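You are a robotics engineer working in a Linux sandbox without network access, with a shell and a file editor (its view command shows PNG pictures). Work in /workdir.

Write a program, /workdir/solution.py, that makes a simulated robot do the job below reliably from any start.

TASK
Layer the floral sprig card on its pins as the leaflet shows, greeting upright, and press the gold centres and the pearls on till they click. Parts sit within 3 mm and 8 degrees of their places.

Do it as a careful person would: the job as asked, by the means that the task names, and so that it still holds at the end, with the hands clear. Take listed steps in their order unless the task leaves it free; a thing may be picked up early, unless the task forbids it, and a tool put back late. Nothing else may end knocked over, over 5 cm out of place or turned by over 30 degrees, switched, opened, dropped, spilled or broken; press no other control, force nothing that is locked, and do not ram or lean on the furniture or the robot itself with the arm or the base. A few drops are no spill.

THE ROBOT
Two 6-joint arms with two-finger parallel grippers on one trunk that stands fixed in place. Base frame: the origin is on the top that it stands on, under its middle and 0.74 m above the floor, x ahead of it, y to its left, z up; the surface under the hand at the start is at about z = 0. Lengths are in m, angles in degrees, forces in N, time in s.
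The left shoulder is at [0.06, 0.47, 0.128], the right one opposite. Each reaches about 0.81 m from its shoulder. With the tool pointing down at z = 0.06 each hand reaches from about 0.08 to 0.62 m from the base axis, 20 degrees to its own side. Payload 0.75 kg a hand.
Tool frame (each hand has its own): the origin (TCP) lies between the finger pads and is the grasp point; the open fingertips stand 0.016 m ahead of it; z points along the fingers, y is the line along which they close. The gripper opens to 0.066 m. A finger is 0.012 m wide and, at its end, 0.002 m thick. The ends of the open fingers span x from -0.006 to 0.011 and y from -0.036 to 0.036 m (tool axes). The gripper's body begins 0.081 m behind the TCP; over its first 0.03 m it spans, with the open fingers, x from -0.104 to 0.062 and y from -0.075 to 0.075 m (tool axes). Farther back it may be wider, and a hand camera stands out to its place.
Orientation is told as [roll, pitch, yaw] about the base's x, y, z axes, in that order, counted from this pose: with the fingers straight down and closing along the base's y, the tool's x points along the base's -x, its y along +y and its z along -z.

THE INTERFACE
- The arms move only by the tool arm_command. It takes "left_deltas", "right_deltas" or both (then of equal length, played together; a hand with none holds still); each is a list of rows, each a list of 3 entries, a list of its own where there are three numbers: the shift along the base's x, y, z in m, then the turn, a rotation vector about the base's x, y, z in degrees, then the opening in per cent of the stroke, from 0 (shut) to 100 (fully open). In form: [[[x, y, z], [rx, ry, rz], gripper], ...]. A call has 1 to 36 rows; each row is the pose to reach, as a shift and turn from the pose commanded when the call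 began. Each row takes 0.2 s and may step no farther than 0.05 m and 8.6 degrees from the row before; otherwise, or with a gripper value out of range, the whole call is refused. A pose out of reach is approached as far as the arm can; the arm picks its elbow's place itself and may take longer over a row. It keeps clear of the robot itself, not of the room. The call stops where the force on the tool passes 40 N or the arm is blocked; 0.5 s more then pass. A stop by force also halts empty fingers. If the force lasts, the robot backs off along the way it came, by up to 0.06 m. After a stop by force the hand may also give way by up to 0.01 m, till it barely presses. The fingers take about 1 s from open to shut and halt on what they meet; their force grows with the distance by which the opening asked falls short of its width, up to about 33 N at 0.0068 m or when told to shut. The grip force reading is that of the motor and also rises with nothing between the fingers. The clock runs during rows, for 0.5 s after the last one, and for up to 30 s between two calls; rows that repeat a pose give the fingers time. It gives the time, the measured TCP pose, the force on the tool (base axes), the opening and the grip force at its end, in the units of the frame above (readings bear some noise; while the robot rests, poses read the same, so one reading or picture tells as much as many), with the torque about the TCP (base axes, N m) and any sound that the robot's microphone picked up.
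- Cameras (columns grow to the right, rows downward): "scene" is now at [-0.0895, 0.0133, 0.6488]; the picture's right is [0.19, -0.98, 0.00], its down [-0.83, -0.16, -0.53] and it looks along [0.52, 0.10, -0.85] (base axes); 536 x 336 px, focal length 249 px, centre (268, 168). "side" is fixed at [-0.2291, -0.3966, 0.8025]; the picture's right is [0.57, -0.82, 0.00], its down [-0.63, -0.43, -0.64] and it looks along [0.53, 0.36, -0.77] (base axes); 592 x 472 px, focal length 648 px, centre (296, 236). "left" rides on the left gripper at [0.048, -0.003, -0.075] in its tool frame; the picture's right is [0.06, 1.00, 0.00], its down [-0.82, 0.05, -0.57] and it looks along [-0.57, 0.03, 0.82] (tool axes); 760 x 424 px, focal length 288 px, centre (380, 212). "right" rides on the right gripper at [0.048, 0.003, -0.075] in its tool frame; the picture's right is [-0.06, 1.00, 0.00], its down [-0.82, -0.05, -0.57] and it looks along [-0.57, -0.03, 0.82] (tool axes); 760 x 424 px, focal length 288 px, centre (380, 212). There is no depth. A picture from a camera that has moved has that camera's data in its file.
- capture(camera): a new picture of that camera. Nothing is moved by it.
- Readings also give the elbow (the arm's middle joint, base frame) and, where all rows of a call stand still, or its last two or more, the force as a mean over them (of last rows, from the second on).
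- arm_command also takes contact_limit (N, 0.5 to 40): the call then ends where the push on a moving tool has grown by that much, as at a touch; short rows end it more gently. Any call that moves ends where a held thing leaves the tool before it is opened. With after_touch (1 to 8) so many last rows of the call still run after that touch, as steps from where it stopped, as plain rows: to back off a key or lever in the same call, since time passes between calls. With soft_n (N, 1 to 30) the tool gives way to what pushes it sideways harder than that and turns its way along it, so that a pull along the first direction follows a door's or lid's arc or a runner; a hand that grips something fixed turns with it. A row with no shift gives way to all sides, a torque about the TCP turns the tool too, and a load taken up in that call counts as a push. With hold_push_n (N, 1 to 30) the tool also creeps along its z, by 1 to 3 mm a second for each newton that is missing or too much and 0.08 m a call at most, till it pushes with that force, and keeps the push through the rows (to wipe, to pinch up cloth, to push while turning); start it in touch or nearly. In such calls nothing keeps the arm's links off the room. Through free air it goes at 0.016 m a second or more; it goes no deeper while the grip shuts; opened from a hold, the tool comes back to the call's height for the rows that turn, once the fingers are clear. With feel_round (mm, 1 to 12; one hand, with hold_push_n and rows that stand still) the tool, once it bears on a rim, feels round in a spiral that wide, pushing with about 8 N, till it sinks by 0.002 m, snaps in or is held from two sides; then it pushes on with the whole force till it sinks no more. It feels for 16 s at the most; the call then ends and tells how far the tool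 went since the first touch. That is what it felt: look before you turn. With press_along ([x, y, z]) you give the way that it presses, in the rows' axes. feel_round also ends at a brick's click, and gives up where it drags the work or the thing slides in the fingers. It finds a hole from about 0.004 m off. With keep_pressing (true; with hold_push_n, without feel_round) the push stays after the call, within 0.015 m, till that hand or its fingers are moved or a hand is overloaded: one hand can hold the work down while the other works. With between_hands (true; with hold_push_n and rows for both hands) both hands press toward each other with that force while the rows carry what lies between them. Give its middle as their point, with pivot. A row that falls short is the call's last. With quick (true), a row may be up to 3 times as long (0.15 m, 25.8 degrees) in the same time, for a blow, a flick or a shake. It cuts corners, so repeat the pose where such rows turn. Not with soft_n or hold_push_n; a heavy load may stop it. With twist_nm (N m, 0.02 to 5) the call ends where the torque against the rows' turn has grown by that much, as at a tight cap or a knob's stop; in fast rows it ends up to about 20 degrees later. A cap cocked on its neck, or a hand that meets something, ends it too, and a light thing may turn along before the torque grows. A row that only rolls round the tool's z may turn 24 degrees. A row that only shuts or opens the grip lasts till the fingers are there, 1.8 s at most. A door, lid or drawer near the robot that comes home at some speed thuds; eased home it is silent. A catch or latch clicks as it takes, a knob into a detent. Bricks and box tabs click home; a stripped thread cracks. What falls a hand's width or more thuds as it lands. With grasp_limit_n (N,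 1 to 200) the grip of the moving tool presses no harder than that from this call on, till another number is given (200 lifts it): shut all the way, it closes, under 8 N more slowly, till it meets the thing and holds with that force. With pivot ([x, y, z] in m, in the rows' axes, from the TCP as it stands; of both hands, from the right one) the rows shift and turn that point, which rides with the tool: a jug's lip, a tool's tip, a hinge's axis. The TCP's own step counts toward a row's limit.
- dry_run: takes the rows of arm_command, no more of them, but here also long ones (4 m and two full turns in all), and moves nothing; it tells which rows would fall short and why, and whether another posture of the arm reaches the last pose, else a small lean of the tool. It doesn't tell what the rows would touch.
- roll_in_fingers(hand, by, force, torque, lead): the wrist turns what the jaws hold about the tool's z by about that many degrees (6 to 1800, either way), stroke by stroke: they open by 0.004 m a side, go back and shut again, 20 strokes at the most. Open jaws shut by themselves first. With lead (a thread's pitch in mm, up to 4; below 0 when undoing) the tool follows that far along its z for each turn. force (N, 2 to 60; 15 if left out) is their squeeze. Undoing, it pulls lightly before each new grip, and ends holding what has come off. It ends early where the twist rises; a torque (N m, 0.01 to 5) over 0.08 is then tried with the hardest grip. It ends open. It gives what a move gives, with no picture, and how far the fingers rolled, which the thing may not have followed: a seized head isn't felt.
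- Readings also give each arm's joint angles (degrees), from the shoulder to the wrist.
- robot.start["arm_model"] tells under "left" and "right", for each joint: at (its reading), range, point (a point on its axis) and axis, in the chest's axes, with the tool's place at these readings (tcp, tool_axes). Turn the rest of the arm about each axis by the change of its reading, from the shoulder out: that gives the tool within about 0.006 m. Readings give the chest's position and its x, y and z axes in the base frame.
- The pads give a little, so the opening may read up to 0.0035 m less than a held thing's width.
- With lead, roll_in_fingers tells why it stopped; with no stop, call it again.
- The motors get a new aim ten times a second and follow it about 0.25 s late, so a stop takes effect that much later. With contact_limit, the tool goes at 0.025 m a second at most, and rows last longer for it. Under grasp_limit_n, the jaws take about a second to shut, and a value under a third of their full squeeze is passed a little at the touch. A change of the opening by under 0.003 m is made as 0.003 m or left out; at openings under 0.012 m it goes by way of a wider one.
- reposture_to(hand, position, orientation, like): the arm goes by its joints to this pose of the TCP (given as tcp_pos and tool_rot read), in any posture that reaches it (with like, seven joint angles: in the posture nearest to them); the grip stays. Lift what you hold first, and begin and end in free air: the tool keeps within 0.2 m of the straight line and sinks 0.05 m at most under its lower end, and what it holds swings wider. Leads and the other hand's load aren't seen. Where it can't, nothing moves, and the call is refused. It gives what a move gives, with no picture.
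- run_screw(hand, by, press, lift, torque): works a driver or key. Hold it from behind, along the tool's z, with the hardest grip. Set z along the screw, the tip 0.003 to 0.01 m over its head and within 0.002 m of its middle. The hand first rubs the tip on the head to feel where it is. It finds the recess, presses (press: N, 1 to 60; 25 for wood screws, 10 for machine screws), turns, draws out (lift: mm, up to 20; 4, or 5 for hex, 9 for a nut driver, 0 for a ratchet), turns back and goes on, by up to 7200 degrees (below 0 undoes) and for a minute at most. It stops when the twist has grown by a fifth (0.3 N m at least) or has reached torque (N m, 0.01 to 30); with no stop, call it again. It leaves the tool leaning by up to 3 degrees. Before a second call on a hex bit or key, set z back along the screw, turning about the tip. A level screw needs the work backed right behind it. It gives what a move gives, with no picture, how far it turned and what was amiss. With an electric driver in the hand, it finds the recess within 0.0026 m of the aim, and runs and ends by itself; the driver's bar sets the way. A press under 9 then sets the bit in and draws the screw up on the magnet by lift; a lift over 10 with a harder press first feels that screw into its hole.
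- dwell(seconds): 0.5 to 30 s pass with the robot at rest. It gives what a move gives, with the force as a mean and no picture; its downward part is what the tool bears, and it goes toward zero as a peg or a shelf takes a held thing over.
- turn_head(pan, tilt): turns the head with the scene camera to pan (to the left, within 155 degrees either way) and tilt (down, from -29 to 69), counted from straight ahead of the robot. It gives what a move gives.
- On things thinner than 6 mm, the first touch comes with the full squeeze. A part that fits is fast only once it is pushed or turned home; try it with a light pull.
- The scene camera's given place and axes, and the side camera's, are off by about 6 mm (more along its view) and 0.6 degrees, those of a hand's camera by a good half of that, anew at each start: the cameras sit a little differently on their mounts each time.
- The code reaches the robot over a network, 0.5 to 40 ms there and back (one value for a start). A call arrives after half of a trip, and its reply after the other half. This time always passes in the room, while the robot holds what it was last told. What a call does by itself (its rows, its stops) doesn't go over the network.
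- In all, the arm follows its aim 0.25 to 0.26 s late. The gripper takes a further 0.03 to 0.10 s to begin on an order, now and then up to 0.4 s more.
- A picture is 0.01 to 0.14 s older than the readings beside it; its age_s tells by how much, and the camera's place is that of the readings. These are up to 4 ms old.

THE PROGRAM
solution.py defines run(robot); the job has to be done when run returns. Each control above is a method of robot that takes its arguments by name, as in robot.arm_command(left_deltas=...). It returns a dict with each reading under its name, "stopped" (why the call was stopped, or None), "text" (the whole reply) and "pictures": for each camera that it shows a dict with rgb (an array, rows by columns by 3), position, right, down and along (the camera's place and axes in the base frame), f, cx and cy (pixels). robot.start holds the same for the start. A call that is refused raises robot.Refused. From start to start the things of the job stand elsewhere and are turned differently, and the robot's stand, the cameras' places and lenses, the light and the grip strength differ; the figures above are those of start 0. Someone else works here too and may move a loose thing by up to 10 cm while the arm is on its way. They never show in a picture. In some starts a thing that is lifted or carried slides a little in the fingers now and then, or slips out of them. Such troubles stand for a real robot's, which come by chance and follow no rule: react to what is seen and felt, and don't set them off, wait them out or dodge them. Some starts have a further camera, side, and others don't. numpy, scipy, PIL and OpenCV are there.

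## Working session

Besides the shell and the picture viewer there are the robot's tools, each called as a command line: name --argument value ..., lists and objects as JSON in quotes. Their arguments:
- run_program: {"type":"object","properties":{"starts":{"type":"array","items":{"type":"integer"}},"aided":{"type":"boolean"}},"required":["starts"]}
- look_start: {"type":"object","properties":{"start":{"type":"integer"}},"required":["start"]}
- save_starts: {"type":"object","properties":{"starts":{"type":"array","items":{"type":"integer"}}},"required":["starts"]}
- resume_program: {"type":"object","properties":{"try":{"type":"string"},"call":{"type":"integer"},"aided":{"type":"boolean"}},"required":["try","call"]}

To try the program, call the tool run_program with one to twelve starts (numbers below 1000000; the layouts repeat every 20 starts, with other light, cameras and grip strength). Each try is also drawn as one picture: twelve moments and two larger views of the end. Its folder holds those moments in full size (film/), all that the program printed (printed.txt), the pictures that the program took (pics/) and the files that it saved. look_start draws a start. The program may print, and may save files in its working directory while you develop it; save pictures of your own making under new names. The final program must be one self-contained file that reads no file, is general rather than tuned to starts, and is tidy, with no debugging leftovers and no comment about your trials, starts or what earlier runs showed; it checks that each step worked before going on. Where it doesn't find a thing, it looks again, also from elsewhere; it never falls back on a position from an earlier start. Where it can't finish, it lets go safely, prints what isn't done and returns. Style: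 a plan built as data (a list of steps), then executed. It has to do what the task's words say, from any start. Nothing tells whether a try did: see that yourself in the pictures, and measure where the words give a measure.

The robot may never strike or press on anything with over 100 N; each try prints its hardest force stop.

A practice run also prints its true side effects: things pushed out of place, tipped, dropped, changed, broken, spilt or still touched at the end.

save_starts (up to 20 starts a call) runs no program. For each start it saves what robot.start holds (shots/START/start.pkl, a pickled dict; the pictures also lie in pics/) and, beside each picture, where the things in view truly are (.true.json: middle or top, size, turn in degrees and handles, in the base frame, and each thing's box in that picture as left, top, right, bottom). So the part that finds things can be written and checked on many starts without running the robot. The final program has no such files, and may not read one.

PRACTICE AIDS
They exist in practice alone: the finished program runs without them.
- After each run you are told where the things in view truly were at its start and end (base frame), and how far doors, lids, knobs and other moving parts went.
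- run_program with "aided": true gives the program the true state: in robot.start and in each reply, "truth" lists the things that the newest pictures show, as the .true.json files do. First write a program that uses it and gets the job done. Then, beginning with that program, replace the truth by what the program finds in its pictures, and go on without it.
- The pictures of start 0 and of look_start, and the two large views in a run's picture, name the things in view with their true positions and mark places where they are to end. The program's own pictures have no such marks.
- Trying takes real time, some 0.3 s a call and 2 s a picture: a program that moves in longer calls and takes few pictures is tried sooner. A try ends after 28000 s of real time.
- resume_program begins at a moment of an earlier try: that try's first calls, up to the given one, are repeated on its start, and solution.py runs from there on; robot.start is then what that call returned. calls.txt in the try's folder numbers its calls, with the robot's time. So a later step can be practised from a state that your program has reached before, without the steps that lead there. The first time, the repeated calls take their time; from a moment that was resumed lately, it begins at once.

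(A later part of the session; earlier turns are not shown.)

run_program --starts '[22,25,31,33]' --aided true

```text
start 22: the program ran to its end; ended at 250 s after 190 calls; force stops 0; side effects: sprig leaves0 is still touched; picture: runs/025_start22/film.png
truly, at the start (base frame, m): inked panel middle [0.248, 0.27, 0.024], turned -90.0 degrees; sprig stem middle [0.375, 0.273, 0.023], turned -90.0 degrees; leaf pair middle [0.393, -0.255, 0.022], turned -90.0 degrees; large pink blossom middle [0.305, -0.177, 0.026], turned -90.0 degrees; small pink blossom middle [0.217, -0.106, 0.025], turned -90.0 degrees; leaf pair middle [0.305, -0.255, 0.022], turned -90.0 degrees; large orange blossom middle [0.217, -0.177, 0.026], turned -90.0 degrees; small orange blossom middle [0.393, -0.106, 0.025], turned -90.0 degrees; leaf pair middle [0.217, -0.255, 0.022], turned -90.0 degrees; large yellow blossom middle [0.393, -0.177, 0.026], turned -90.0 degrees; small yellow blossom middle [0.305, -0.106, 0.025], turned -90.0 degrees; greeting banner middle [0.416, 0.04, 0.025], turned -90.0 degrees; gold flower centre middle [0.428, 0.217, 0.016], turned 35.0 degrees; gold flower centre middle [0.428, 0.182, 0.016], turned -104.0 degrees; gold flower centre middle [0.36, 0.04, 0.016], turned -90.0 degrees; white pearl middle [0.435, -0.185, 0.015], turned 33.0 degrees
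truly, at the end (base frame, m): inked panel middle [0.257, 0.04, 0.015], turned -91.0 degrees; sprig stem middle [0.258, 0.04, 0.018], turned -90.0 degrees; leaf pair middle [0.344, -0.396, 0.179], turned 180.0 degrees; large pink blossom middle [0.305, -0.177, 0.026], turned -90.0 degrees; small pink blossom middle [0.217, -0.106, 0.025], turned -90.0 degrees; leaf pair middle [0.305, -0.255, 0.022], turned -90.0 degrees; large orange blossom middle [0.217, -0.177, 0.026], turned -90.0 degrees; small orange blossom middle [0.393, -0.106, 0.025], turned -90.0 degrees; leaf pair middle [0.217, -0.255, 0.022], turned -90.0 degrees; large yellow blossom middle [0.393, -0.177, 0.026], turned -90.0 degrees; small yellow blossom middle [0.305, -0.106, 0.025], turned -90.0 degrees; greeting banner middle [0.416, 0.04, 0.025], turned -90.0 degrees; gold flower centre middle [0.428, 0.217, 0.016], turned 35.0 degrees; gold flower centre middle [0.428, 0.182, 0.016], turned -104.0 degrees; gold flower centre middle [0.36, 0.04, 0.016], turned -90.0 degrees; white pearl middle [0.435, -0.185, 0.015], turned 33.0 degrees
[0.021, 0.024]), ([295.0, -41.0, 22.0], 0.0, 0, [0.021, 0.024])]
CHECKPOINT 182 step 2 clock 243.2
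  look 47 call 183 r at [-46.   5.  48.] innov [ 0.01 -0.02 -0.37] hits 473 / 512 grip [ 0.33 -0.29 -4.93] is [-44.92   4.94  52.53] [  6.4  -1.1 -72.5] 92 96
CHECKPOINT 183 step 2 clock 243.2
leaves (pink pin): the right arm cannot reach [-46.   5.  57.]
  TROUBLE truth [([-44.0, 4.0, 54.0], -72.0, 8, [0.051, 0.057]), ([295.0, 47.0, 22.0], 0.0, 0, [0.021, 0.024]), ([295.0, -41.0, 22.0], 0.0, 0, [0.021, 0.024])]
CHECKPOINT 183 step 2 clock 243.2
  look 48 call 184 r at [-46.   5.  48.] innov [ 0.01  0.   -0.06] hits 471 / 512 grip [ 0.33 -0.28 -4.93] is [-44.91   4.94  52.47] [  6.4  -1.1 -72.5] 91 96
CHECKPOINT 184 step 2 clock 243.2
leaves (pink pin): the right arm cannot reach [-46.   5.  57.]
  TROUBLE truth [([-44.0, 4.0, 54.0], -72.0, 8, [0.051, 0.057]), ([295.0, 47.0, 22.0], 0.0, 0, [0.021, 0.024]), ([295.0, -41.0, 22.0], 0.0, 0, [0.021, 0.024])]
CHECKPOINT 184 step 2 clock 243.2
  look 49 call 185 r at [-46.   5.  48.] innov [ 0.01 -0.   -0.05] hits 471 / 513 grip [ 0.33 -0.29 -4.92] is [-44.89   4.94  52.41] [  6.4  -1.1 -72.5] 91 96
CHECKPOINT 185 step 2 clock 243.2
leaves (pink pin): the right arm cannot reach [-46.   5.  57.]
  TROUBLE truth [([-44.0, 4.0, 54.0], -72.0, 8, [0.051, 0.057]), ([295.0, 47.0, 22.0], 0.0, 0, [0.021, 0.024]), ([295.0, -41.0, 22.0], 0.0, 0, [0.021, 0.024])]
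CHECKPOINT 185 step 2 clock 243.2
  look 50 call 186 r at [-45.   5.  48.] innov [ 0.02 -0.   -0.01] hits 473 / 510 grip [ 0.33 -0.29 -4.93] is [-44.87   4.93  52.41] [  6.4  -1.1 -72.5] 91 95
CHECKPOINT 186 step 2 clock 243.2
leaves (pink pin): the right arm cannot reach [-45.   5.  57.]
  TROUBLE truth [([-44.0, 4.0, 54.0], -72.0, 8, [0.051, 0.057]), ([295.0, 47.0, 22.0], 0.0, 0, [0.021, 0.024]), ([295.0, -41.0, 22.0], 0.0, 0, [0.021, 0.024])]
CHECKPOINT 186 step 2 clock 243.2
  look 51 call 187 r at [-45.   5.  47.] innov [ 0.   -0.01 -0.07] hits 472 / 511 grip [ 0.33 -0.28 -4.91] is [-44.87   4.92  52.33] [  6.4  -1.1 -72.5] 91 95
CHECKPOINT 187 step 2 clock 243.2
Gave up: leaves (pink pin) failed 8 times. Not done: leaves (pink pin), leaves (orange pin), leaves (yellow pin), large pink (pink pin), large orange (orange pin), large yellow (yellow pin), small pink (pink pin), small orange (orange pin), small yellow (yellow pin), centre (pink pin), centre (orange pin), centre (yellow pin), banner, pearl (left pin), pearl (right pin).
calls 190 pics 55 real 388 cpu 12

start 25: the program ran to its end; ended at 1015 s after 785 calls; force stops 0; side effects: none; picture: runs/025_start25/film.png
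truly, at the start (base frame, m): inked panel middle [0.298, 0.22, 0.024], turned -90.0 degrees; sprig stem middle [0.425, 0.223, 0.023], turned -90.0 degrees; leaf pair middle [0.443, -0.305, 0.022], turned -90.0 degrees; large pink blossom middle [0.355, -0.227, 0.026], turned -90.0 degrees; small pink blossom middle [0.267, -0.156, 0.025], turned -90.0 degrees; leaf pair middle [0.355, -0.305, 0.022], turned -90.0 degrees; large orange blossom middle [0.267, -0.227, 0.026], turned -90.0 degrees; small orange blossom middle [0.443, -0.156, 0.025], turned -90.0 degrees; leaf pair middle [0.267, -0.305, 0.022], turned -90.0 degrees; large yellow blossom middle [0.443, -0.227, 0.026], turned -90.0 degrees; small yellow blossom middle [0.355, -0.156, 0.025], turned -90.0 degrees; greeting banner middle [0.466, -0.01, 0.025], turned -90.0 degrees; gold flower centre middle [0.476, 0.102, 0.016], turned 167.0 degrees; gold flower centre middle [0.41, 0.04, 0.016], turned -90.0 degrees; gold flower centre middle [0.41, -0.01, 0.016], turned -90.0 degrees; white pearl middle [0.471, -0.108, 0.015], turned 172.0 degrees
truly, at the end (base frame, m): inked panel middle [0.307, -0.01, 0.015], turned -90.0 degrees; sprig stem middle [0.308, -0.009, 0.018], turned -90.0 degrees; leaf pair middle [0.312, 0.032, 0.02], turned 18.0 degrees; large pink blossom middle [0.313, 0.031, 0.026], turned -89.0 degrees; small pink blossom middle [0.312, 0.034, 0.029], turned 90.0 degrees; leaf pair middle [0.328, -0.012, 0.02], turned 172.0 degrees; large orange blossom middle [0.328, -0.013, 0.026], turned -71.0 degrees; small orange blossom middle [0.328, -0.012, 0.029], turned -111.0 degrees; leaf pair middle [0.315, -0.057, 0.02], turned 155.0 degrees; large yellow blossom middle [0.316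, -0.057, 0.026], turned -54.0 degrees; small yellow blossom middle [0.315, -0.057, 0.029], turned -90.0 degrees; greeting banner middle [0.265, -0.011, 0.019], turned -90.0 degrees; gold flower centre middle [0.312, 0.033, 0.036], turned 159.0 degrees; gold flower centre middle [0.328, -0.012, 0.036], turned -3.0 degrees; gold flower centre middle [0.315, -0.056, 0.036], turned -115.0 degrees; white pearl middle [0.265, 0.031, 0.027], turned 95.0 degrees
ht at [ 45.2 138.2   9. ] yaw -43 lean 0 width 12.0
   examine pearl 1 True 59 70 moved [-0.6  0.4 -0. ] to [ 44.6 138.6   9. ] [ 0.   0.  -2.9]
  look 168 call 749 r at [ 46. 138.  45.] innov [-0.25  0.28 -0.04] hits 226 / 262
   examine pearl 1 True 59 70 moved [-0.  0. -0.] to [ 44.6 138.6   9. ] [ 0.   0.  -2.9]
  look 169 call 751 r at [ 44. 137.  18.] innov [-0.01 -0.22  0.2 ] hits 138 / 165
  settle True xy [1.5 0.9 0.7] z [-3.3  0.8  0.3] rot [0.3 0.2 0.1] F [-4.  4.  1.]
  squeezed (30, 5.0) opening 10.9 pinch 20.0
  settle True xy [0.  1.  1.1] z [8.  5.9 0.2] rot [ 0.1 -0.1 -0. ] F [ 1. -1. -4.]
  look 170 call 759 r at [ 46. 137.  44.] innov [ 0.06 -0.06 -0.07] hits 167 / 201 grip [-1.4  -0.06  5.81] is [ 45.12 137.92  38.13] [ 1.6  1.3 -2.9] 23 34
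  look 171 call 761 r at [ 39. -42.  45.] innov [-0.4   0.36 -0.13] hits 556 / 672 grip [-1.36 -0.11  5.79] is [ 38.21 -42.01  38.88] [ 0.8 -0.1 20. ] 29 34
  settle True xy [2.3 0.7 0.4] z [-8.9  0.4  0.4] rot [-0.5  1.4 -0.3] F [ 2. -1. -1.]
  look 172 call 764 r at [ 42. -42.  36.] innov [-0.13  0.03  0.13] hits 533 / 631 grip [-1.37 -0.15  5.79] is [ 40.8  -41.68  29.73] [ 0.6 -1.8 20.3] 33 34
  settle True xy [0.3 0.6 0.3] z [ 0.3 -2.1  0.9] rot [-1.6  0.6 -0.2] F [ 1. -0. -0.]
  look 173 call 767 r at [ 41. -42.  35.] innov [-0.06  0.01  0.03] hits 533 / 632 grip [-1.36 -0.17  5.81] is [ 40.12 -41.61  29.07] [ 1.8 -1.2 20.2] 33 34
  settle True xy [0.4 0. ] z [ 0.9 -0.1] rot [ 0.1  0.1 -0.1] F [-0. -1.  0.]
  look 174 call 769 r at [ 42. -42.  36.] innov [ 0.2   0.02 -0.01] hits 536 / 619 grip [-1.37 -0.18  5.83] is [ 40.68 -41.71  30.1 ] [ 0.3 -0.1 20. ] 33 34
  settle True xy [0.2] z [-0.1] rot [-0.2  0.3 -0. ] F [-0. -1.  0.]
  push 3 [ 41.14 -41.9   24.83] [0.  0.1 0.1] [1.41 0.47 4.1 ] False
  push 6 [ 41.25 -42.    21.63] [-0.  -0.1  0.1] [ 1.28 -1.03  4.1 ] False
  push 10 [ 41.28 -42.16  21.12] [ 0.1 -0.1  0.1] [-9.91  4.32 12.6 ] False
  push 14 [ 41.38 -42.26  21.12] [ 0.1 -0.1  0.2] [-4.29  0.7  14.2 ] False
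  push 18 [ 41.79 -42.52  18.74] [-0.1 -0.4  0.2] [-6.06  1.94 17.8 ] False
   call 776 ['heard: snap']
  push 22 [ 41.51 -42.23  17.82] [ 0.1 -0.4  0.3] [-7.62  3.47 20.4 ] True
  push 0 [ 41.61 -42.03  18.02] [-0.  0.  0.] [-0.28  0.71 -0.8 ] True
  settle True xy [0.  0.4 0.5] z [ 6.   4.  -0.3] rot [-0.2 -0.5 -0. ] F [-7.  3. -5.]
PLACED pearl 1 [0. 0. 0.] 2.8 truth [([-41.0, -43.0, 27.0], 185.0, 0, [0.021, 0.033])]
pearl (right pin): done
calls 785 pics 178 real 1551 cpu 59

start 31: the program ran to its end; ended at 902 s after 685 calls; force stops 0; side effects: none; picture: runs/025_start31/film.png
truly, at the start (base frame, m): inked panel middle [0.198, 0.22, 0.024], turned -90.0 degrees; sprig stem middle [0.325, 0.223, 0.023], turned -90.0 degrees; leaf pair middle [0.343, -0.305, 0.022], turned -90.0 degrees; large pink blossom middle [0.255, -0.227, 0.026], turned -90.0 degrees; small pink blossom middle [0.167, -0.156, 0.025], turned -90.0 degrees; leaf pair middle [0.255, -0.305, 0.022], turned -90.0 degrees; large orange blossom middle [0.167, -0.227, 0.026], turned -90.0 degrees; small orange blossom middle [0.343, -0.156, 0.025], turned -90.0 degrees; leaf pair middle [0.167, -0.305, 0.022], turned -90.0 degrees; large yellow blossom middle [0.343, -0.227, 0.026], turned -90.0 degrees; small yellow blossom middle [0.255, -0.156, 0.025], turned -90.0 degrees; greeting banner middle [0.366, -0.01, 0.025], turned -90.0 degrees; gold flower centre middle [0.375, -0.115, 0.016], turned -25.0 degrees; gold flower centre middle [0.382, 0.123, 0.016], turned 42.0 degrees; gold flower centre middle [0.31, -0.01, 0.016], turned -90.0 degrees; white pearl middle [0.371, 0.055, 0.015], turned 69.0 degrees
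truly, at the end (base frame, m): inked panel middle [0.207, -0.01, 0.015], turned -90.0 degrees; sprig stem middle [0.208, -0.01, 0.018], turned -90.0 degrees; leaf pair middle [0.212, 0.032, 0.02], turned 1.0 degrees; large pink blossom middle [0.212, 0.031, 0.026], turned -115.0 degrees; small pink blossom middle [0.213, 0.031, 0.029], turned -68.0 degrees; leaf pair middle [0.228, -0.012, 0.02], turned 172.0 degrees; large orange blossom middle [0.229, -0.014, 0.026], turned -72.0 degrees; small orange blossom middle [0.228, -0.014, 0.029], turned -109.0 degrees; leaf pair middle [0.215, -0.056, 0.02], turned 155.0 degrees; large yellow blossom middle [0.216, -0.058, 0.026], turned -54.0 degrees; small yellow blossom middle [0.215, -0.058, 0.029], turned -90.0 degrees; greeting banner middle [0.366, -0.01, 0.025], turned -90.0 degrees; gold flower centre middle [0.375, -0.115, 0.016], turned -25.0 degrees; gold flower centre middle [0.318, 0.031, 0.015], turned -18.0 degrees; gold flower centre middle [0.31, -0.01, 0.016], turned -90.0 degrees; white pearl middle [0.371, 0.055, 0.015], turned 69.0 degrees
[([105.0, 167.0, 16.0], 65.0, 0, [0.009, 0.023]), ([-42.0, 3.0, 44.0], 51.0, 91, [0.037, 0.051]), ([0.0, 102.0, 16.0], 0.0, 0, [0.009, 0.023])]
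CHECKPOINT 648 step 11 clock 854.3
  look 159 call 649 r at [-45.   0.  42.] innov [0.1  0.21 0.16] hits 417 / 666 grip [ 1.7  -0.01  7.6 ] is [-44.15  -0.4   34.37] [  0.4   2.  -19.7] 28 40
  settle True xy [0.  1.2] z [6. 2.] rot [-0.2 -0.5 -0. ] F [-10.   2.  -3.]
CHECKPOINT 650 step 11 clock 855.5
  look 160 call 652 r at [-44.   4.  48.] innov [ 0.03 -0.1   0.06] hits 448 / 650 grip [ 1.63 -0.04  7.34] is [-42.96   3.37  40.75] [  0.5   0.1 -20. ] 27 39
  settle False xy [1.9 1.9 0.5 0.5 0.4 0.2 1. ] z [-2.8  1.6 -1.2  1.1 -2.1  1.1  1. ] rot [-1.   0.7 -0.2] F [-8.  2. -5.]
  look 161 call 659 r at [-44.   5.  44.] innov [0.01 0.09 0.02] hits 439 / 633 grip [ 1.66 -0.06  7.09] is [-42.69   4.62  37.23] [  1.4   0.9 -19.8] 31 39
  settle True xy [1.  0.5] z [0.8 0.4] rot [-1.8 -0.4 -0.2] F [-12.   3.  -0.]
  look 162 call 661 r at [-45.   6.  45.] innov [ 0.01 -0.06  0.01] hits 423 / 674 grip [ 1.62 -0.06  6.79] is [-43.71   5.59  37.93] [  1.9   1.9 -19.8] 33 38
  settle False xy [0.5 0.2 0.7 0.7 0.6 0.7 1.5] z [ 0.1 -1.7  0.6  0.6  0.6  0.7  0.4] rot [-0.4  0.5 -0.6] F [ 3. -1.  1.]
  look 163 call 668 r at [-44.   5.  44.] innov [-0.3  -0.03 -0.26] hits 425 / 625 grip [ 1.76 -0.09  6.53] is [-42.72   3.93  37.56] [  0.8   1.4 -19.4] 25 38
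  settle True xy [1.5 0.4] z [0.4 0.3] rot [-1.3 -0.8 -0.7] F [12. -3. -2.]
  push 3 [-43.66   4.79  37.36] [ 0.  0. -0.] [-4.65  2.4  10.2 ] False
  push 6 [-44.2    3.41  36.91] [-0.2  0.   0. ] [-13.4   4.5  12.5] False
  push 0 [-43.6    1.61  37.52] [-0.2 -0.2  0.1] [10.62 -3.64 -3.4 ] False
centre (pink pin): it missed its pin
  TROUBLE truth [([105.0, 167.0, 16.0], 65.0, 0, [0.009, 0.023]), ([-42.0, 3.0, 42.0], 51.0, 92, [0.035, 0.048]), ([0.0, 102.0, 16.0], 0.0, 0, [0.009, 0.023])]
CHECKPOINT 673 step 11 clock 884.9
  look 164 call 674 r at [-45.   3.  44.] innov [ 0.12  0.04 -0.08] hits 430 / 631 grip [1.83 0.04 6.44] is [-43.5    1.5   37.53] [  1.5   3.2 -19.3] 28 36
  settle True xy [0.  2.  0.7] z [6.  1.3 1.3] rot [-0.1 -0.2 -0. ] F [-3.  1. -2.]
CHECKPOINT 676 step 11 clock 887.0
Gave up: centre (pink pin) failed 8 times. Not done: centre (pink pin), centre (orange pin), centre (yellow pin), banner, pearl (left pin), pearl (right pin).
  settle True xy [0.  0.6 0.3] z [6.  4.6 2.1] rot [-0.  -0.1 -0. ] F [-15.   7.  -4.]
calls 685 pics 168 real 1456 cpu 53

start 33: the program ran to its end; ended at 1065 s after 754 calls; force stops 1, the hardest at 40 N; side effects: none; picture: runs/025_start33/film.png
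truly, at the start (base frame, m): inked panel middle [0.198, 0.22, 0.024], turned -90.0 degrees; sprig stem middle [0.325, 0.223, 0.023], turned -90.0 degrees; leaf pair middle [0.343, -0.305, 0.022], turned -90.0 degrees; large pink blossom middle [0.255, -0.227, 0.026], turned -90.0 degrees; small pink blossom middle [0.167, -0.156, 0.025], turned -90.0 degrees; leaf pair middle [0.255, -0.305, 0.022], turned -90.0 degrees; large orange blossom middle [0.167, -0.227, 0.026], turned -90.0 degrees; small orange blossom middle [0.343, -0.156, 0.025], turned -90.0 degrees; leaf pair middle [0.167, -0.305, 0.022], turned -90.0 degrees; large yellow blossom middle [0.343, -0.227, 0.026], turned -90.0 degrees; small yellow blossom middle [0.255, -0.156, 0.025], turned -90.0 degrees; greeting banner middle [0.366, -0.01, 0.025], turned -90.0 degrees; gold flower centre middle [0.31, 0.09, 0.016], turned -90.0 degrees; gold flower centre middle [0.367, -0.088, 0.016], turned 81.0 degrees; gold flower centre middle [0.31, -0.01, 0.016], turned -90.0 degrees; white pearl middle [0.386, -0.18, 0.015], turned 102.0 degrees
truly, at the end (base frame, m): inked panel middle [0.207, -0.011, 0.015], turned -90.0 degrees; sprig stem middle [0.208, -0.01, 0.018], turned -90.0 degrees; leaf pair middle [0.212, 0.032, 0.02], turned 18.0 degrees; large pink blossom middle [0.213, 0.031, 0.026], turned -90.0 degrees; small pink blossom middle [0.212, 0.032, 0.029], turned -127.0 degrees; leaf pair middle [0.229, -0.013, 0.02], turned 172.0 degrees; large orange blossom middle [0.229, -0.014, 0.026], turned -72.0 degrees; small orange blossom middle [0.228, -0.014, 0.029], turned -106.0 degrees; leaf pair middle [0.215, -0.057, 0.02], turned -25.0 degrees; large yellow blossom middle [0.216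, -0.058, 0.026], turned -54.0 degrees; small yellow blossom middle [0.216, -0.058, 0.029], turned -90.0 degrees; greeting banner middle [0.166, -0.011, 0.019], turned -90.0 degrees; gold flower centre middle [0.215, -0.056, 0.036], turned -115.0 degrees; gold flower centre middle [0.212, 0.033, 0.036], turned 75.0 degrees; gold flower centre middle [0.228, -0.012, 0.036], turned -91.0 degrees; white pearl middle [0.16, 0.019, 0.027], turned -172.0 degrees
grasp pearl 2 left at [-82.3  64.9   8.3] yaw -83 lean 0 width 12.0
   examine pearl 2 False 0 0 moved [0. 0. 0.] to [-82.3  64.9   8.3] [-3.7  8.2 -3.1]
  look 169 call 735 l at [-82.  64.  47.] innov [-0.52  0.41  0.16] hits 164 / 197
   examine pearl 2 False 0 0 moved [0. 0. 0.] to [-82.3  64.9   8.3] [-3.7  8.2 -3.1]
pearl (left pin): it is not where it was
  TROUBLE truth [([-29.0, -48.0, 27.0], -82.0, 90, [0.019, 0.034])]
CHECKPOINT 735 step 15 clock 1024.3
CHECKPOINT 735 step 15 clock 1024.3
  look 170 call 737 l at [-83.  64. 130.] innov [-0.6   0.14 -0.52] hits 380 / 433
   examine pearl 2 False 0 0 moved [0. 0. 0.] to [83.7 33.9  9. ] [ 0.   0.  -2.9]
  look 171 call 740 l at [-169.   44.  131.] innov [-0.18  0.31 -0.1 ] hits 677 / 1022
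   examine pearl 2 True 37 72 moved [ 2.4  0.7 -1. ] to [-80.6 -63.3   8. ] [-0.2 -7.7 -5.7]
 grasp pearl 2 left at [-80.6 -63.3   8. ] yaw 55 lean 6 width 12.0
   examine pearl 2 False 0 0 moved [0. 0. 0.] to [-80.6 -63.3   8. ] [-0.2 -7.7 -5.7]
  look 172 call 742 l at [-82. -64.  48.] innov [-0.65 -0.74 -0.67] hits 138 / 157
   examine pearl 2 False 0 0 moved [0. 0. 0.] to [-80.6 -63.3   8. ] [-0.2 -7.7 -5.7]
pearl (left pin): it is not where it was
  TROUBLE truth [([-29.0, -48.0, 27.0], -82.0, 90, [0.019, 0.034])]
CHECKPOINT 742 step 15 clock 1040.7
CHECKPOINT 742 step 15 clock 1040.7
  look 173 call 744 l at [-80. -47. 131.] innov [ 0.14 -0.03  0.05] hits 616 / 716
   examine pearl 2 False 0 0 moved [0. 0. 0.] to [ 86.4 -63.    9. ] [ 0.   0.  -2.9]
  look 174 call 746 l at [-170.  -45.  130.] innov [ 0.07  0.01 -0.1 ] hits 577 / 726
   examine pearl 2 False 0 0 moved [0. 0. 0.] to [-83. -65.   9.] [ 0.   0.  -2.9]
  look 175 call 748 l at [-170.   45.  131.] innov [-0.09 -0.05  0.08] hits 667 / 989
   examine pearl 2 True 34 72 moved [ 1.6  1.  -0.5] to [-81.4 -63.    8.5] [-2.3 -3.9 -2.8]
 grasp pearl 2 left at [-81.4 -63.    8.5] yaw 57 lean 6 width 12.0
   examine pearl 2 False 0 0 moved [0. 0. 0.] to [-81.4 -63.    8.5] [-2.3 -3.9 -2.8]
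  look 176 call 750 l at [-82. -63.  49.] innov [-0.05  0.08 -0.21] hits 132 / 160
   examine pearl 2 False 0 0 moved [0. 0. 0.] to [-81.4 -63.    8.5] [-2.3 -3.9 -2.8]
pearl (left pin): it is not where it was
  TROUBLE truth [([-29.0, -48.0, 27.0], -82.0, 90, [0.019, 0.034])]
CHECKPOINT 750 step 15 clock 1052.7
CHECKPOINT 750 step 15 clock 1052.7
Gave up: pearl (left pin) failed 8 times. Not done: pearl (left pin), pearl (right pin).
calls 754 pics 180 real 1523 cpu 61
```

```bash
cd /workdir && cat > dev/sm.sh <<'EOF'
#!/bin/bash
# sm.sh RUN: the troubles of each try
for d in /workdir/runs/$1*; do echo "== $(basename $d)"; grep -nE "^[a-zG][a-z A-Z()]*: |Traceback|Error|   call " $d/printed.txt | grep -vE ": done|heard: snap'\]|held thing" | cut -c1-${2:-150}; done
EOF
chmod +x dev/sm.sh; dev/sm.sh 025; grep -n -B22 -m1 "^leaves (pink pin):" runs/025_start22/printed.txt | cut -c1-230
```

```text
== 025_start22
60:stem: it missed its pins
105:leaves (pink pin): it missed its pins
111:leaves (pink pin): the right arm cannot reach [-46.   5.  55.]
117:leaves (pink pin): the right arm cannot reach [-45.   5.  57.]
122:leaves (pink pin): the right arm cannot reach [-46.   5.  57.]
127:leaves (pink pin): the right arm cannot reach [-46.   5.  57.]
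132:leaves (pink pin): the right arm cannot reach [-46.   5.  57.]
137:leaves (pink pin): the right arm cannot reach [-46.   5.  57.]
142:leaves (pink pin): the right arm cannot reach [-45.   5.  57.]
147:Gave up: leaves (pink pin) failed 8 times. Not done: leaves (pink pin), leaves (orange pin), leaves (yellow pin), large pink (pink pin), large ora
== 025_start25
62:stem: it missed its pins
184:large pink (pink pin): it missed its pins
290:small orange (orange pin): it does not show in the fingers
428:banner: it would not come up
== 025_start31
60:stem: it missed its pins
72:stem: it missed its pins
182:large pink (pink pin): it missed its pins
238:large yellow (yellow pin): it missed its pins
301:small orange (orange pin): it missed its pins
350:centre (pink pin): it is not where it was
380:centre (pink pin): it is not on its pin
390:centre (pink pin): the right arm cannot reach [-70.  33.  31.]
401:centre (pink pin): it would not come up
409:centre (pink pin): the right arm cannot reach [-70.  31.  37.]
425:centre (pink pin): it slid in the fingers
446:centre (pink pin): it missed its pin
463:centre (pink pin): it missed its pin
469:Gave up: centre (pink pin) failed 8 times. Not done: centre (pink pin), centre (orange pin), centre (yellow pin), banner, pearl (left pin), pearl 
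== 025_start33
354:   call 516 ['heard: snap', 'stopped in row 5 (right hand): the force on the tool passed its limit at 40 N (the readings are from after the stop);
375:banner: it missed its pins
407:pearl (left pin): it slid in the fingers
436:pearl (left pin): it is not on its pin
472:pearl (left pin): it is not on its pin
484:pearl (left pin): it is not where it was
496:pearl (left pin): it is not where it was
511:pearl (left pin): it is not where it was
523:pearl (left pin): it is not where it was
537:pearl (left pin): it is not where it was
541:Gave up: pearl (left pin) failed 8 times. Not done: pearl (left pin), pearl (right pin).
83-   examine leaves 3 True 94 96 moved [0.6 3.5 0. ] to [294.7 135.1  21. ] [-0.  -0.   0.1]
84-   examine pearl 2 True 64 74 moved [-2.6 -0.4  0. ] to [224.  177.5   9. ] [ 0.   0.  -2.9]
85-  look 33 call 121 r at [292. 133.  56.] innov [-0.06  1.23 -0.11] hits 918 / 1222
86-   examine leaves 3 True 94 96 moved [0. 0. 0.] to [294.7 135.1  21. ] [-0.  -0.   0.1]
87-  look 34 call 123 r at [295. 134.  25.] innov [0.11 0.03 0.01] hits 444 / 495
88-  settle False xy [1.  1.6 1.1 0.1 1.5] z [-5.   0.3  0.8 -1.4  0.5] rot [0.3 0.3 0.2] F [ 3. -4.  1.]
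89-  squeezed (6, 9.35) opening 14.1 pinch 6.7
90-  settle True xy [0.  0.3 0.2 1.3] z [8.  6.3 4.8 0.5] rot [-0.  -0.1 -0.1] F [-5.  7. -5.]
91-  look 35 call 134 r at [296. 132.  48.] innov [0.03 0.24 0.39] hits 420 / 512 grip [ 0.18 -0.06 -2.06] is [296.35 132.09  49.65] [ 0.1 -0.1 -1.5] 84 95
92-  look 36 call 136 r at [-43.   4.  41.] innov [ 0.13 -0.69 -0.8 ] hits 463 / 508 grip [ 0.21 -0.03 -2.08] is [-42.94   4.05  43.4 ] [  0.1  -0.6 -71.9] 89 95
93-  settle False xy [1.2 1.6 0.7 0.6 1.  0.7 1.3] z [-5.4  3.3 -3.3  2.3 -0.2 -2.3  4.8] rot [0.6 1.2 0.3] F [-3.  1.  3.]
94-  look 37 call 143 r at [-43.   5.  31.] innov [-0.01  0.17  0.01] hits 431 / 499 grip [ 0.05 -0.01 -2.61] is [-42.75   4.3   33.71] [ -1.8   5.  -72.2] 83 97
95-  settle False xy [1.1 0.6 1.9 2.  2.3 2.5 3.7] z [ 4.3  2.9  1.6  0.2 -0.6 -2.2 -2.5] rot [-1.7 -1.3  0.2] F [-2.  1.  1.]
96-  look 38 call 150 r at [-49.   6.  40.] innov [-2.    1.29  2.26] hits 468 / 512 grip [ 0.06 -0.04 -2.55] is [-49.04   6.13  42.68] [  0.6  -0.2 -72.4] 87 95
97-  settle True xy [5.7 6.5 6.4 4.7 1.1 0.2] z [-4.7 -3.4 -1.1  2.6 -2.1 -0.4] rot [-0.   1.6  0.3] F [-9.  3.  1.]
98-  look 39 call 156 r at [-43.   5.  35.] innov [ 0.77  0.02 -1.14] hits 443 / 512 grip [-0.06 -0.06 -3.21] is [-42.86   5.12  37.89] [  2.7   5.6 -71.8] 85 97
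99-  settle False xy [0.6 1.4 1.1 0.2 0.3 2.9 0.8] z [  0.1  -5.7  -5.3  -3.8  10.4 -10.3  -2.1] rot [-1.  -0.2  0.8] F [ 8. -3.  0.]
100-  look 40 call 163 r at [-44.   5.  34.] innov [ 0.03  0.04 -2.98] hits 426 / 500 grip [ 0.02 -0.16 -3.71] is [-44.     5.58  37.6 ] [  1.6   0.8 -72.6] 77 98
101-  settle False xy [0.7 0.7 0.8 1.5 0.9 1.  1.1] z [ 0.4 -1.8 -0.5  2.2 -3.6 -3.4  1.3] rot [ 0.  -0.2  0.9] F [ 8. -4. -0.]
102-  look 41 call 170 r at [-45.   5.  36.] innov [-0.28  0.44  2.59] hits 435 / 494 grip [ 0.13 -0.24 -4.06] is [-44.6    5.29  39.6 ] [  0.8   0.2 -72.9] 76 97
103-  look 42 call 172 r at [-44.   4.  30.] innov [-0.05 -0.38  0.21] hits 431 / 483 grip [ 0.34 -0.22 -4.85] is [-43.65   4.51  35.29] [  4.1  -1.3 -72.6] 90 98
104-  look 43 call 174 r at [-44.   4.  28.] innov [-0.02  0.13  0.02] hits 417 / 474 grip [ 0.35 -0.23 -4.91] is [-43.74   4.52  33.32] [  5.8  -1.5 -72.6] 90 96
105:leaves (pink pin): it missed its pins
```

View /workdir/runs/025_start25/film.png

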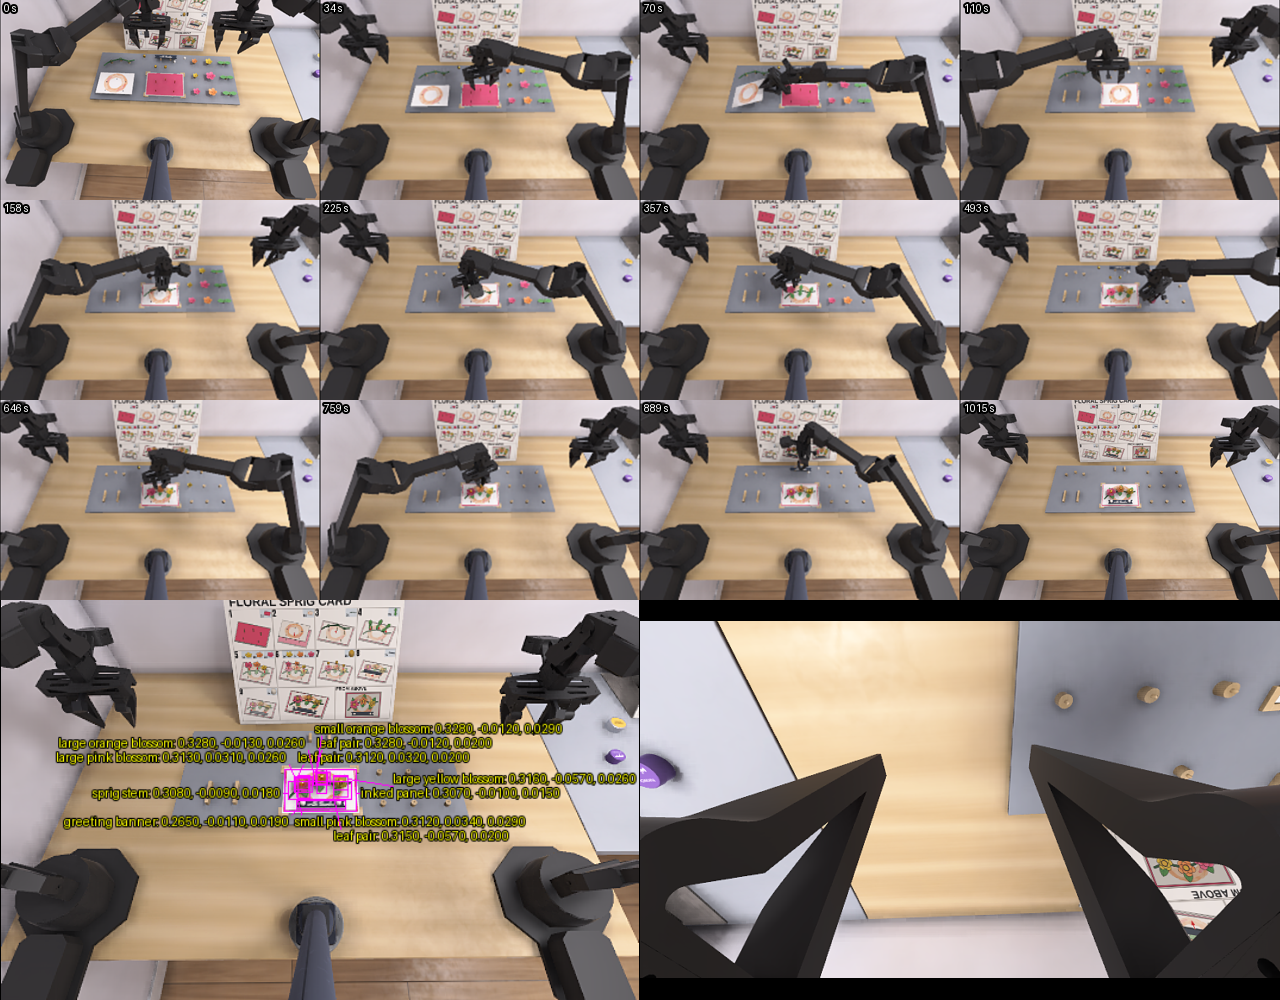

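```bash
cd /workdir && f(){ sed -n "$2p" runs/$1/printed.txt | grep -v examine | cut -c1-200; echo; }; f 025_start22 49,78; f 025_start25 51,76; f 025_start31 50,88
```

```text
  look 20 call 77 l at [-230.  137.   26.] innov [-0.07 -0.26 -0.01] hits 341 / 393
  settle True xy [0.3 1.  0.3 0.5] z [-6.1  1.  -1.3  0.1] rot [ 0.3 -0.3 -0.1] F [-2. -4.  2.]
  squeezed (7, 9.664170738907846) opening 13.9 pinch 7.8
  settle True xy [0.  0.7 0.5] z [8.  4.9 0.8] rot [-0.4  0.2 -0. ] F [ 4.  5. -4.]
  look 21 call 86 l at [-231.  136.   46.] innov [-0.   -0.16 -0.04] hits 283 / 316 grip [-0.83  0.1  -1.37] is [-230.43  136.22   47.31] [ 0.4 -0.2 -0. ] 189 198
  look 22 call 88 l at [ 2. 18. 42.] innov [ 0.23 -0.21  0.69] hits 424 / 457 grip [-0.82  0.07 -1.28] is [ 2.56 18.11 43.73] [-0.4  0.   0.1] 187 198
  settle True xy [3.1 0.9 0.4] z [-5.7  1.6 -0.7] rot [-0.1 -0.6 -0.2] F [16.  7. -2.]
  look 23 call 91 l at [ 2. 21. 37.] innov [ 0.02 -0.08 -0.08] hits 416 / 454 grip [-0.83  0.07 -1.25] is [ 2.42 20.78 38.62] [0.3 0.3 0.2] 191 198
  settle True xy [0.5] z [-0.6] rot [-0.2 -0.6 -0.2] F [16.  7. -2.]
  look 24 call 93 l at [ 0. 20. 32.] innov [-0.01  0.22 -0.12] hits 411 / 451 grip [-0.85  0.07 -1.31] is [ 1.22 20.33 33.62] [-0.1  0.   0.3] 183 200
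  look 25 call 95 l at [ 1. 21. 31.] innov [0.18 0.33 0.53] hits 395 / 449 grip [-0.85  0.08 -1.47] is [ 1.56 20.64 32.51] [0.1 0.9 0.2] 177 200
stem: it missed its pins
  TROUBLE truth [([-2.0, 0.0, 34.0], 0.0, 1, [0.031, 0.036])]
CHECKPOINT 95 step 1 clock 142.1
  look 26 call 96 l at [ 0. 20. 30.] innov [-0.21 -0.12 -0.71] hits 387 / 450 grip [-1.01  0.08 -1.52] is [ 1.52 20.53 31.85] [-0.6  0.5  0. ] 173 203
  settle True xy [0.  0.5 1.1 2.1 0.7] z [13.6 10.7  8.2  5.7  2. ] rot [-0.4  0.7 -0.1] F [ 9.  5. -3.]
CHECKPOINT 100 step 1 clock 146.0
  look 27 call 102 l at [ 1. 22. 41.] innov [ 0.15 -0.07  0.31] hits 428 / 460 grip [-1.1   0.08 -1.39] is [ 2.02 21.94 42.78] [-0.  -0.2 -0.1] 191 202
  settle True xy [0.8 0.7 0.2] z [-4.8  0.8  0.6] rot [ 0.6 -0.3 -0.1] F [0. 0. 0.]
  look 28 call 105 l at [ 1. 21. 36.] innov [-0.07 -0.04  0.  ] hits 426 / 458 grip [-1.13  0.07 -1.38] is [ 2.46 21.03 37.42] [-0.5  0.   0.1] 192 203
  settle True xy [0.2] z [0.6] rot [ 0.6 -0.3 -0.1] F [0. 0. 0.]
  look 29 call 107 l at [ 0. 20. 30.] innov [ 0.   -0.07 -0.02] hits 404 / 447 grip [-1.11  0.08 -1.53] is [ 1.54 20.55 31.1 ] [-0.2  0.3  0.1] 176 201
  settle True xy [0.6 0.8] z [-5.7 -0. ] rot [ 0.4 -0.6 -0.1] F [-8. -4.  2.]
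  look 30 call 109 l at [ 0. 20. 24.] innov [0.01 0.03 0.32] hits 389 / 444 grip [-1.35  0.05 -1.38] is [ 1.56 20.53 25.57] [-1.  -0.1  0.1] 173 203
  settle True xy [0.6 0.9 0.6] z [-5.8 -4.1 -0.6] rot [ 1.   0.1 -0.2] F [-2. -2.  3.]
  look 31 call 112 l at [ 1. 20. 19.] innov [-0.01 -0.1  -0.14] hits 374 / 436 grip [-1.27  0.11 -1.59] is [ 2.23 20.49 20.52] [-0.7  0.2  0.1] 169 204
  settle True xy [0.  0.7] z [6.  2.1] rot [-0.2  0.3  0. ] F [ 8.  4. -5.]
  look 32 call 117 l at [ 0. 20. 48.] innov [-0.08  0.09 -0.14] hits 444 / 518
PLACED stem [ 0.1 -0.4 -0.3] 0.2 truth [([-1.0, 0.0, 18.0], 0.0, 0, [0.016, 0.019])]

  look 22 call 84 l at [ 3. 19. 41.] innov [ 0.12  0.64 -0.62] hits 419 / 500 grip [-0.07  0.04 -1.57] is [ 3.06 18.82 43.05] [-1.   0.  -0.1] 189 211
  settle True xy [2.5 0.5 0.7 0.6 0.6 0.9 0.5] z [-5.   2.6 -1.6  0.4  0.2 -0.3 -0.3] rot [ 0.8 -0.8 -0.1] F [-2. -1.  1.]
  look 23 call 91 l at [ 2. 21. 37.] innov [-0.04 -0.16  0.37] hits 398 / 494 grip [-0.06 -0.02 -1.57] is [ 2.02 20.57 38.68] [-0.6  0.8  0.1] 194 210
  settle False xy [0.8 1.  0.3 1.5 0.8 0.3 1.1] z [-0.7 -0.6 -1.6  1.7 -1.4  1.8 -0.4] rot [-0.   0.1 -0.2] F [19.  9. -2.]
  look 24 call 98 l at [ 3. 21. 37.] innov [-0.12  0.06 -0.2 ] hits 409 / 493 grip [-0.06 -0.   -1.52] is [ 3.42 21.45 38.13] [-0.1 -0.5  0.2] 193 210
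  settle True xy [1.  0.9 0.5] z [-0.1 -0.9 -0.3] rot [ 0.4 -0.2 -0.2] F [-7. -3.  1.]
  look 25 call 101 l at [ 2. 21. 37.] innov [0.04 0.09 0.01] hits 400 / 494 grip [-0.03 -0.02 -1.54] is [ 2.04 20.94 38.32] [-0.4 -0.   0.1] 187 210
  settle True xy [0.5] z [-0.3] rot [ 0.5 -0.3 -0.1] F [-7. -3.  1.]
  look 26 call 103 l at [ 2. 21. 32.] innov [ 0.09 -0.07 -0.  ] hits 387 / 486 grip [-0.   -0.04 -1.85] is [ 1.69 20.56 33.41] [-0.7  0.2  0.1] 192 210
  look 27 call 105 l at [ 2. 21. 31.] innov [-0.01  0.06 -0.12] hits 404 / 486 grip [ 0.   -0.04 -1.87] is [ 2.1  20.83 33.09] [-0.4  0.2  0.1] 191 210
stem: it missed its pins
  TROUBLE truth [([-1.0, 1.0, 35.0], 0.0, 1, [0.033, 0.037])]
CHECKPOINT 105 step 1 clock 156.7
  look 28 call 106 l at [ 2. 21. 31.] innov [ 0.02 -0.02  0.04] hits 386 / 486 grip [-0.01 -0.07 -1.87] is [ 2.12 20.79 33.13] [-0.5  0.2  0.1] 187 210
  settle True xy [0.  0.8 0.3 1.5 1.5] z [12.7  8.6  5.1  3.6 -0.5] rot [-0.5  1.1  0. ] F [15.  7. -2.]
CHECKPOINT 110 step 1 clock 160.8
  look 29 call 112 l at [ 2. 23. 42.] innov [-0.07  0.14  0.26] hits 410 / 500 grip [-0.01 -0.01 -1.73] is [ 2.38 22.45 43.71] [-0.5 -0.2  0.2] 195 210
  settle False xy [1.3 1.  0.8 0.7 0.7 0.4 0.9] z [-5.7 -1.1  2.8  0.4  1.7 -1.8 -0.1] rot [ 0.6  0.7 -0.2] F [6. 3. 4.]
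  look 30 call 119 l at [ 3. 21. 36.] innov [-0.05  0.01 -0.03] hits 394 / 493 grip [-0.01 -0.04 -1.65] is [ 3.2  20.88 37.94] [-0.7 -0.8  0.2] 191 210
  settle True xy [0.8 0.9 0.2 1.2 1.1 0.3] z [ 0.1 -0.2 -1.3 -1.4  2.3 -0.1] rot [ 0.9  0.3 -0.1] F [ 8.  5. -4.]
  look 31 call 125 l at [ 3. 22. 37.] innov [ 0.09 -0.05  0.12] hits 384 / 492 grip [-0.02 -0.05 -1.6 ] is [ 2.64 21.42 38.22] [-1.2 -0.5  0. ] 190 210
  settle True xy [0.3 0.9 0.8 0.8 0.9 0.3] z [-0.2  0.1 -1.  -0.9 -1.4  0.3] rot [ 0.2 -0.1 -0.1] F [-16.  -7.  -1.]
  look 32 call 131 l at [ 3. 21. 36.] innov [ 0.17  0.11 -0.17] hits 401 / 494 grip [-0.04 -0.05 -1.57] is [ 2.93 21.18 37.52] [-0.  -0.2  0.1] 190 210
  settle True xy [0.5] z [0.5] rot [ 0.2 -0.  -0.1] F [-16.  -7.  -1.]
  look 33 call 133 l at [ 4. 22. 33.] innov [-0.26 -0.05  0.31] hits 396 / 490 grip [-0.09 -0.06 -1.65] is [ 3.91 21.85 34.58] [-0.1  0.2  0.1] 193 210

  settle True xy [0.9 1.9 1.2 0.7] z [-5.   0.8  0.8 -0.2] rot [ 0.5 -0.  -0.3] F [ 6.  8. -2.]
  squeezed (7, 9.664170738907846) opening 13.9 pinch 7.8
  settle True xy [0.  0.5 0.7] z [8.  4.7 1.1] rot [-0.3  0.5 -0.1] F [ 6.  7. -3.]
  look 21 call 88 l at [-230.  137.   46.] innov [0.08 0.08 0.12] hits 251 / 279 grip [ 0.36  0.07 -1.01] is [-230.68  137.15   47.29] [-0.2 -1.1  0.4] 183 199
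  look 22 call 90 l at [ 3. 20. 40.] innov [ 0.56 -0.2  -0.3 ] hits 401 / 480 grip [ 0.38  0.03 -0.96] is [ 2.86 20.16 40.63] [-0.3 -0.  -0.2] 179 200
  settle True xy [1.1 0.4 0.7 0.5] z [-2.6  1.5 -1.   0.4] rot [ 0.1 -0.7 -0. ] F [-3. -1.  3.]
  look 23 call 94 l at [ 2. 21. 37.] innov [0.08 0.08 0.08] hits 407 / 473 grip [ 0.41  0.04 -1.  ] is [ 2.02 21.04 37.76] [-0.5  0.5 -0.1] 177 200
  settle True xy [0.5] z [0.2] rot [ 0.6 -0.8  0.1] F [-3. -1.  3.]
  look 24 call 96 l at [ 2. 21. 32.] innov [ 0.05  0.14 -0.13] hits 406 / 469 grip [ 0.39 -0.01 -1.23] is [ 1.54 20.58 33.15] [-1.5  0.2  0.1] 179 201
  look 25 call 98 l at [ 2. 21. 32.] innov [0.01 0.05 0.05] hits 409 / 470 grip [ 0.37 -0.02 -1.13] is [ 1.67 20.61 32.89] [-2.3  0.2  0.1] 181 202
stem: it missed its pins
  TROUBLE truth [([-2.0, 1.0, 35.0], 0.0, 0, [0.033, 0.036])]
CHECKPOINT 98 step 1 clock 149.9
  look 26 call 99 l at [ 2. 21. 32.] innov [-0.   -0.01  0.04] hits 399 / 470 grip [ 0.36 -0.04 -1.09] is [ 1.67 20.57 32.89] [-2.7  0.2  0. ] 180 202
  settle True xy [0.  0.8 0.5 1.4 1. ] z [12.2  9.   5.3  2.5 -0.2] rot [-0.1  1.  -0.1] F [17.  6. -2.]
CHECKPOINT 103 step 1 clock 153.9
  look 27 call 105 l at [ 2. 20. 41.] innov [0.07 0.19 0.4 ] hits 423 / 486 grip [ 0.33 -0.04 -1.03] is [ 2.17 19.87 42.01] [0.4 0.3 0.1] 178 202
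  settle True xy [1.3 0.5 1.  0.7 0.8 0.6 0.3] z [-4.   1.6 -0.3 -0.5 -0.9  1.5 -0.9] rot [-0.5 -0.5 -0. ] F [ 7.  3. -5.]
  look 28 call 112 l at [ 3. 21. 37.] innov [ 0.13 -0.35 -0.62] hits 405 / 478 grip [ 0.31 -0.03 -0.99] is [ 2.94 20.75 38.28] [ 0.5  0.2 -0. ] 182 202
  settle True xy [0.6 0.2] z [-0.3 -0.7] rot [-0.5 -0.6  0. ] F [ 3.  1. -1.]
  look 29 call 115 l at [ 2. 21. 32.] innov [-0.22 -0.3   0.15] hits 403 / 471 grip [ 0.32 -0.06 -1.15] is [ 1.74 20.52 32.8 ] [0.1 1.1 0.1] 173 202
  look 30 call 117 l at [ 2. 21. 31.] innov [ 0.05  0.06 -0.02] hits 390 / 466 grip [ 0.35 -0.02 -1.36] is [ 1.64 20.62 32.31] [0.5 2.  0.1] 174 200
stem: it missed its pins
  TROUBLE truth [([-2.0, 0.0, 33.0], 0.0, 3, [0.028, 0.038])]
CHECKPOINT 117 step 1 clock 168.4
  look 31 call 118 l at [ 2. 21. 31.] innov [-0.03  0.03 -0.23] hits 387 / 466 grip [ 0.37 -0.02 -1.39] is [ 1.6  20.65 32.11] [0.7 2.2 0.1] 170 200
  settle True xy [0.  0.5 0.9 0.3 0.3] z [13.3 10.8  6.6  4.   0.7] rot [-0.3  0.7 -0. ] F [12.  5. -3.]
CHECKPOINT 122 step 1 clock 172.4
  look 32 call 124 l at [ 2. 20. 41.] innov [0.04 0.02 0.15] hits 430 / 483 grip [ 0.35 -0.02 -1.29] is [ 1.82 20.14 42.54] [-0.2  0.1  0.1] 180 199
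  settle True xy [2.4 0.9 0.5 1.1 0.9 0.7 0.5] z [-4.5  2.  -1.5  1.5 -1.2  1.6  0.3] rot [ 0.1 -0.2  0. ] F [ 6.  2. -4.]
  look 33 call 131 l at [ 4. 21. 37.] innov [-0.25  0.14  0.2 ] hits 414 / 476 grip [ 0.34 -0.03 -1.23] is [ 3.21 21.29 37.82] [-0.4 -0.1 -0. ] 177 200
  settle True xy [0.8 0.5] z [ 0.2 -0.3] rot [ 0.5 -0.1 -0. ] F [ 6.  2. -1.]
  look 34 call 134 l at [ 3. 21. 29.] innov [0.28 0.14 0.59] hits 382 / 464 grip [ 0.3  -0.08 -1.27] is [ 2.25 20.53 30.65] [-1.7  0.2  0. ] 168 200
  settle True xy [1.3 0.6 0.6 0.7] z [-5.3 -1.6 -1.3 -1. ] rot [1.6 0.  0. ] F [3. 1. 5.]
  look 35 call 138 l at [ 4. 21. 25.] innov [-0.7  -0.2  -0.44] hits 369 / 456 grip [ 0.35 -0.04 -1.48] is [ 3.43 21.08 26.16] [-0.8  1.  -0.2] 171 201
  settle True xy [0.1 0.5 0.6 0.4] z [-6.4 -3.5 -1.7  1.1] rot [ 0.9 -1.1  0.2] F [-8. -3.  1.]
  look 36 call 142 l at [ 4. 21. 18.] innov [0.51 0.43 0.81] hits 344 / 441 grip [ 1.66 -0.06 -1.65] is [ 2.78 21.05 19.71] [-2.1  3.9  0.2] 145 188
  settle True xy [0. 1.] z [6.  2.2] rot [-0.2  0.5  0. ] F [ 8.  2. -6.]
  look 37 call 147 l at [ 4. 21. 47.] innov [-0.29 -0.22 -0.13] hits 462 / 566
```

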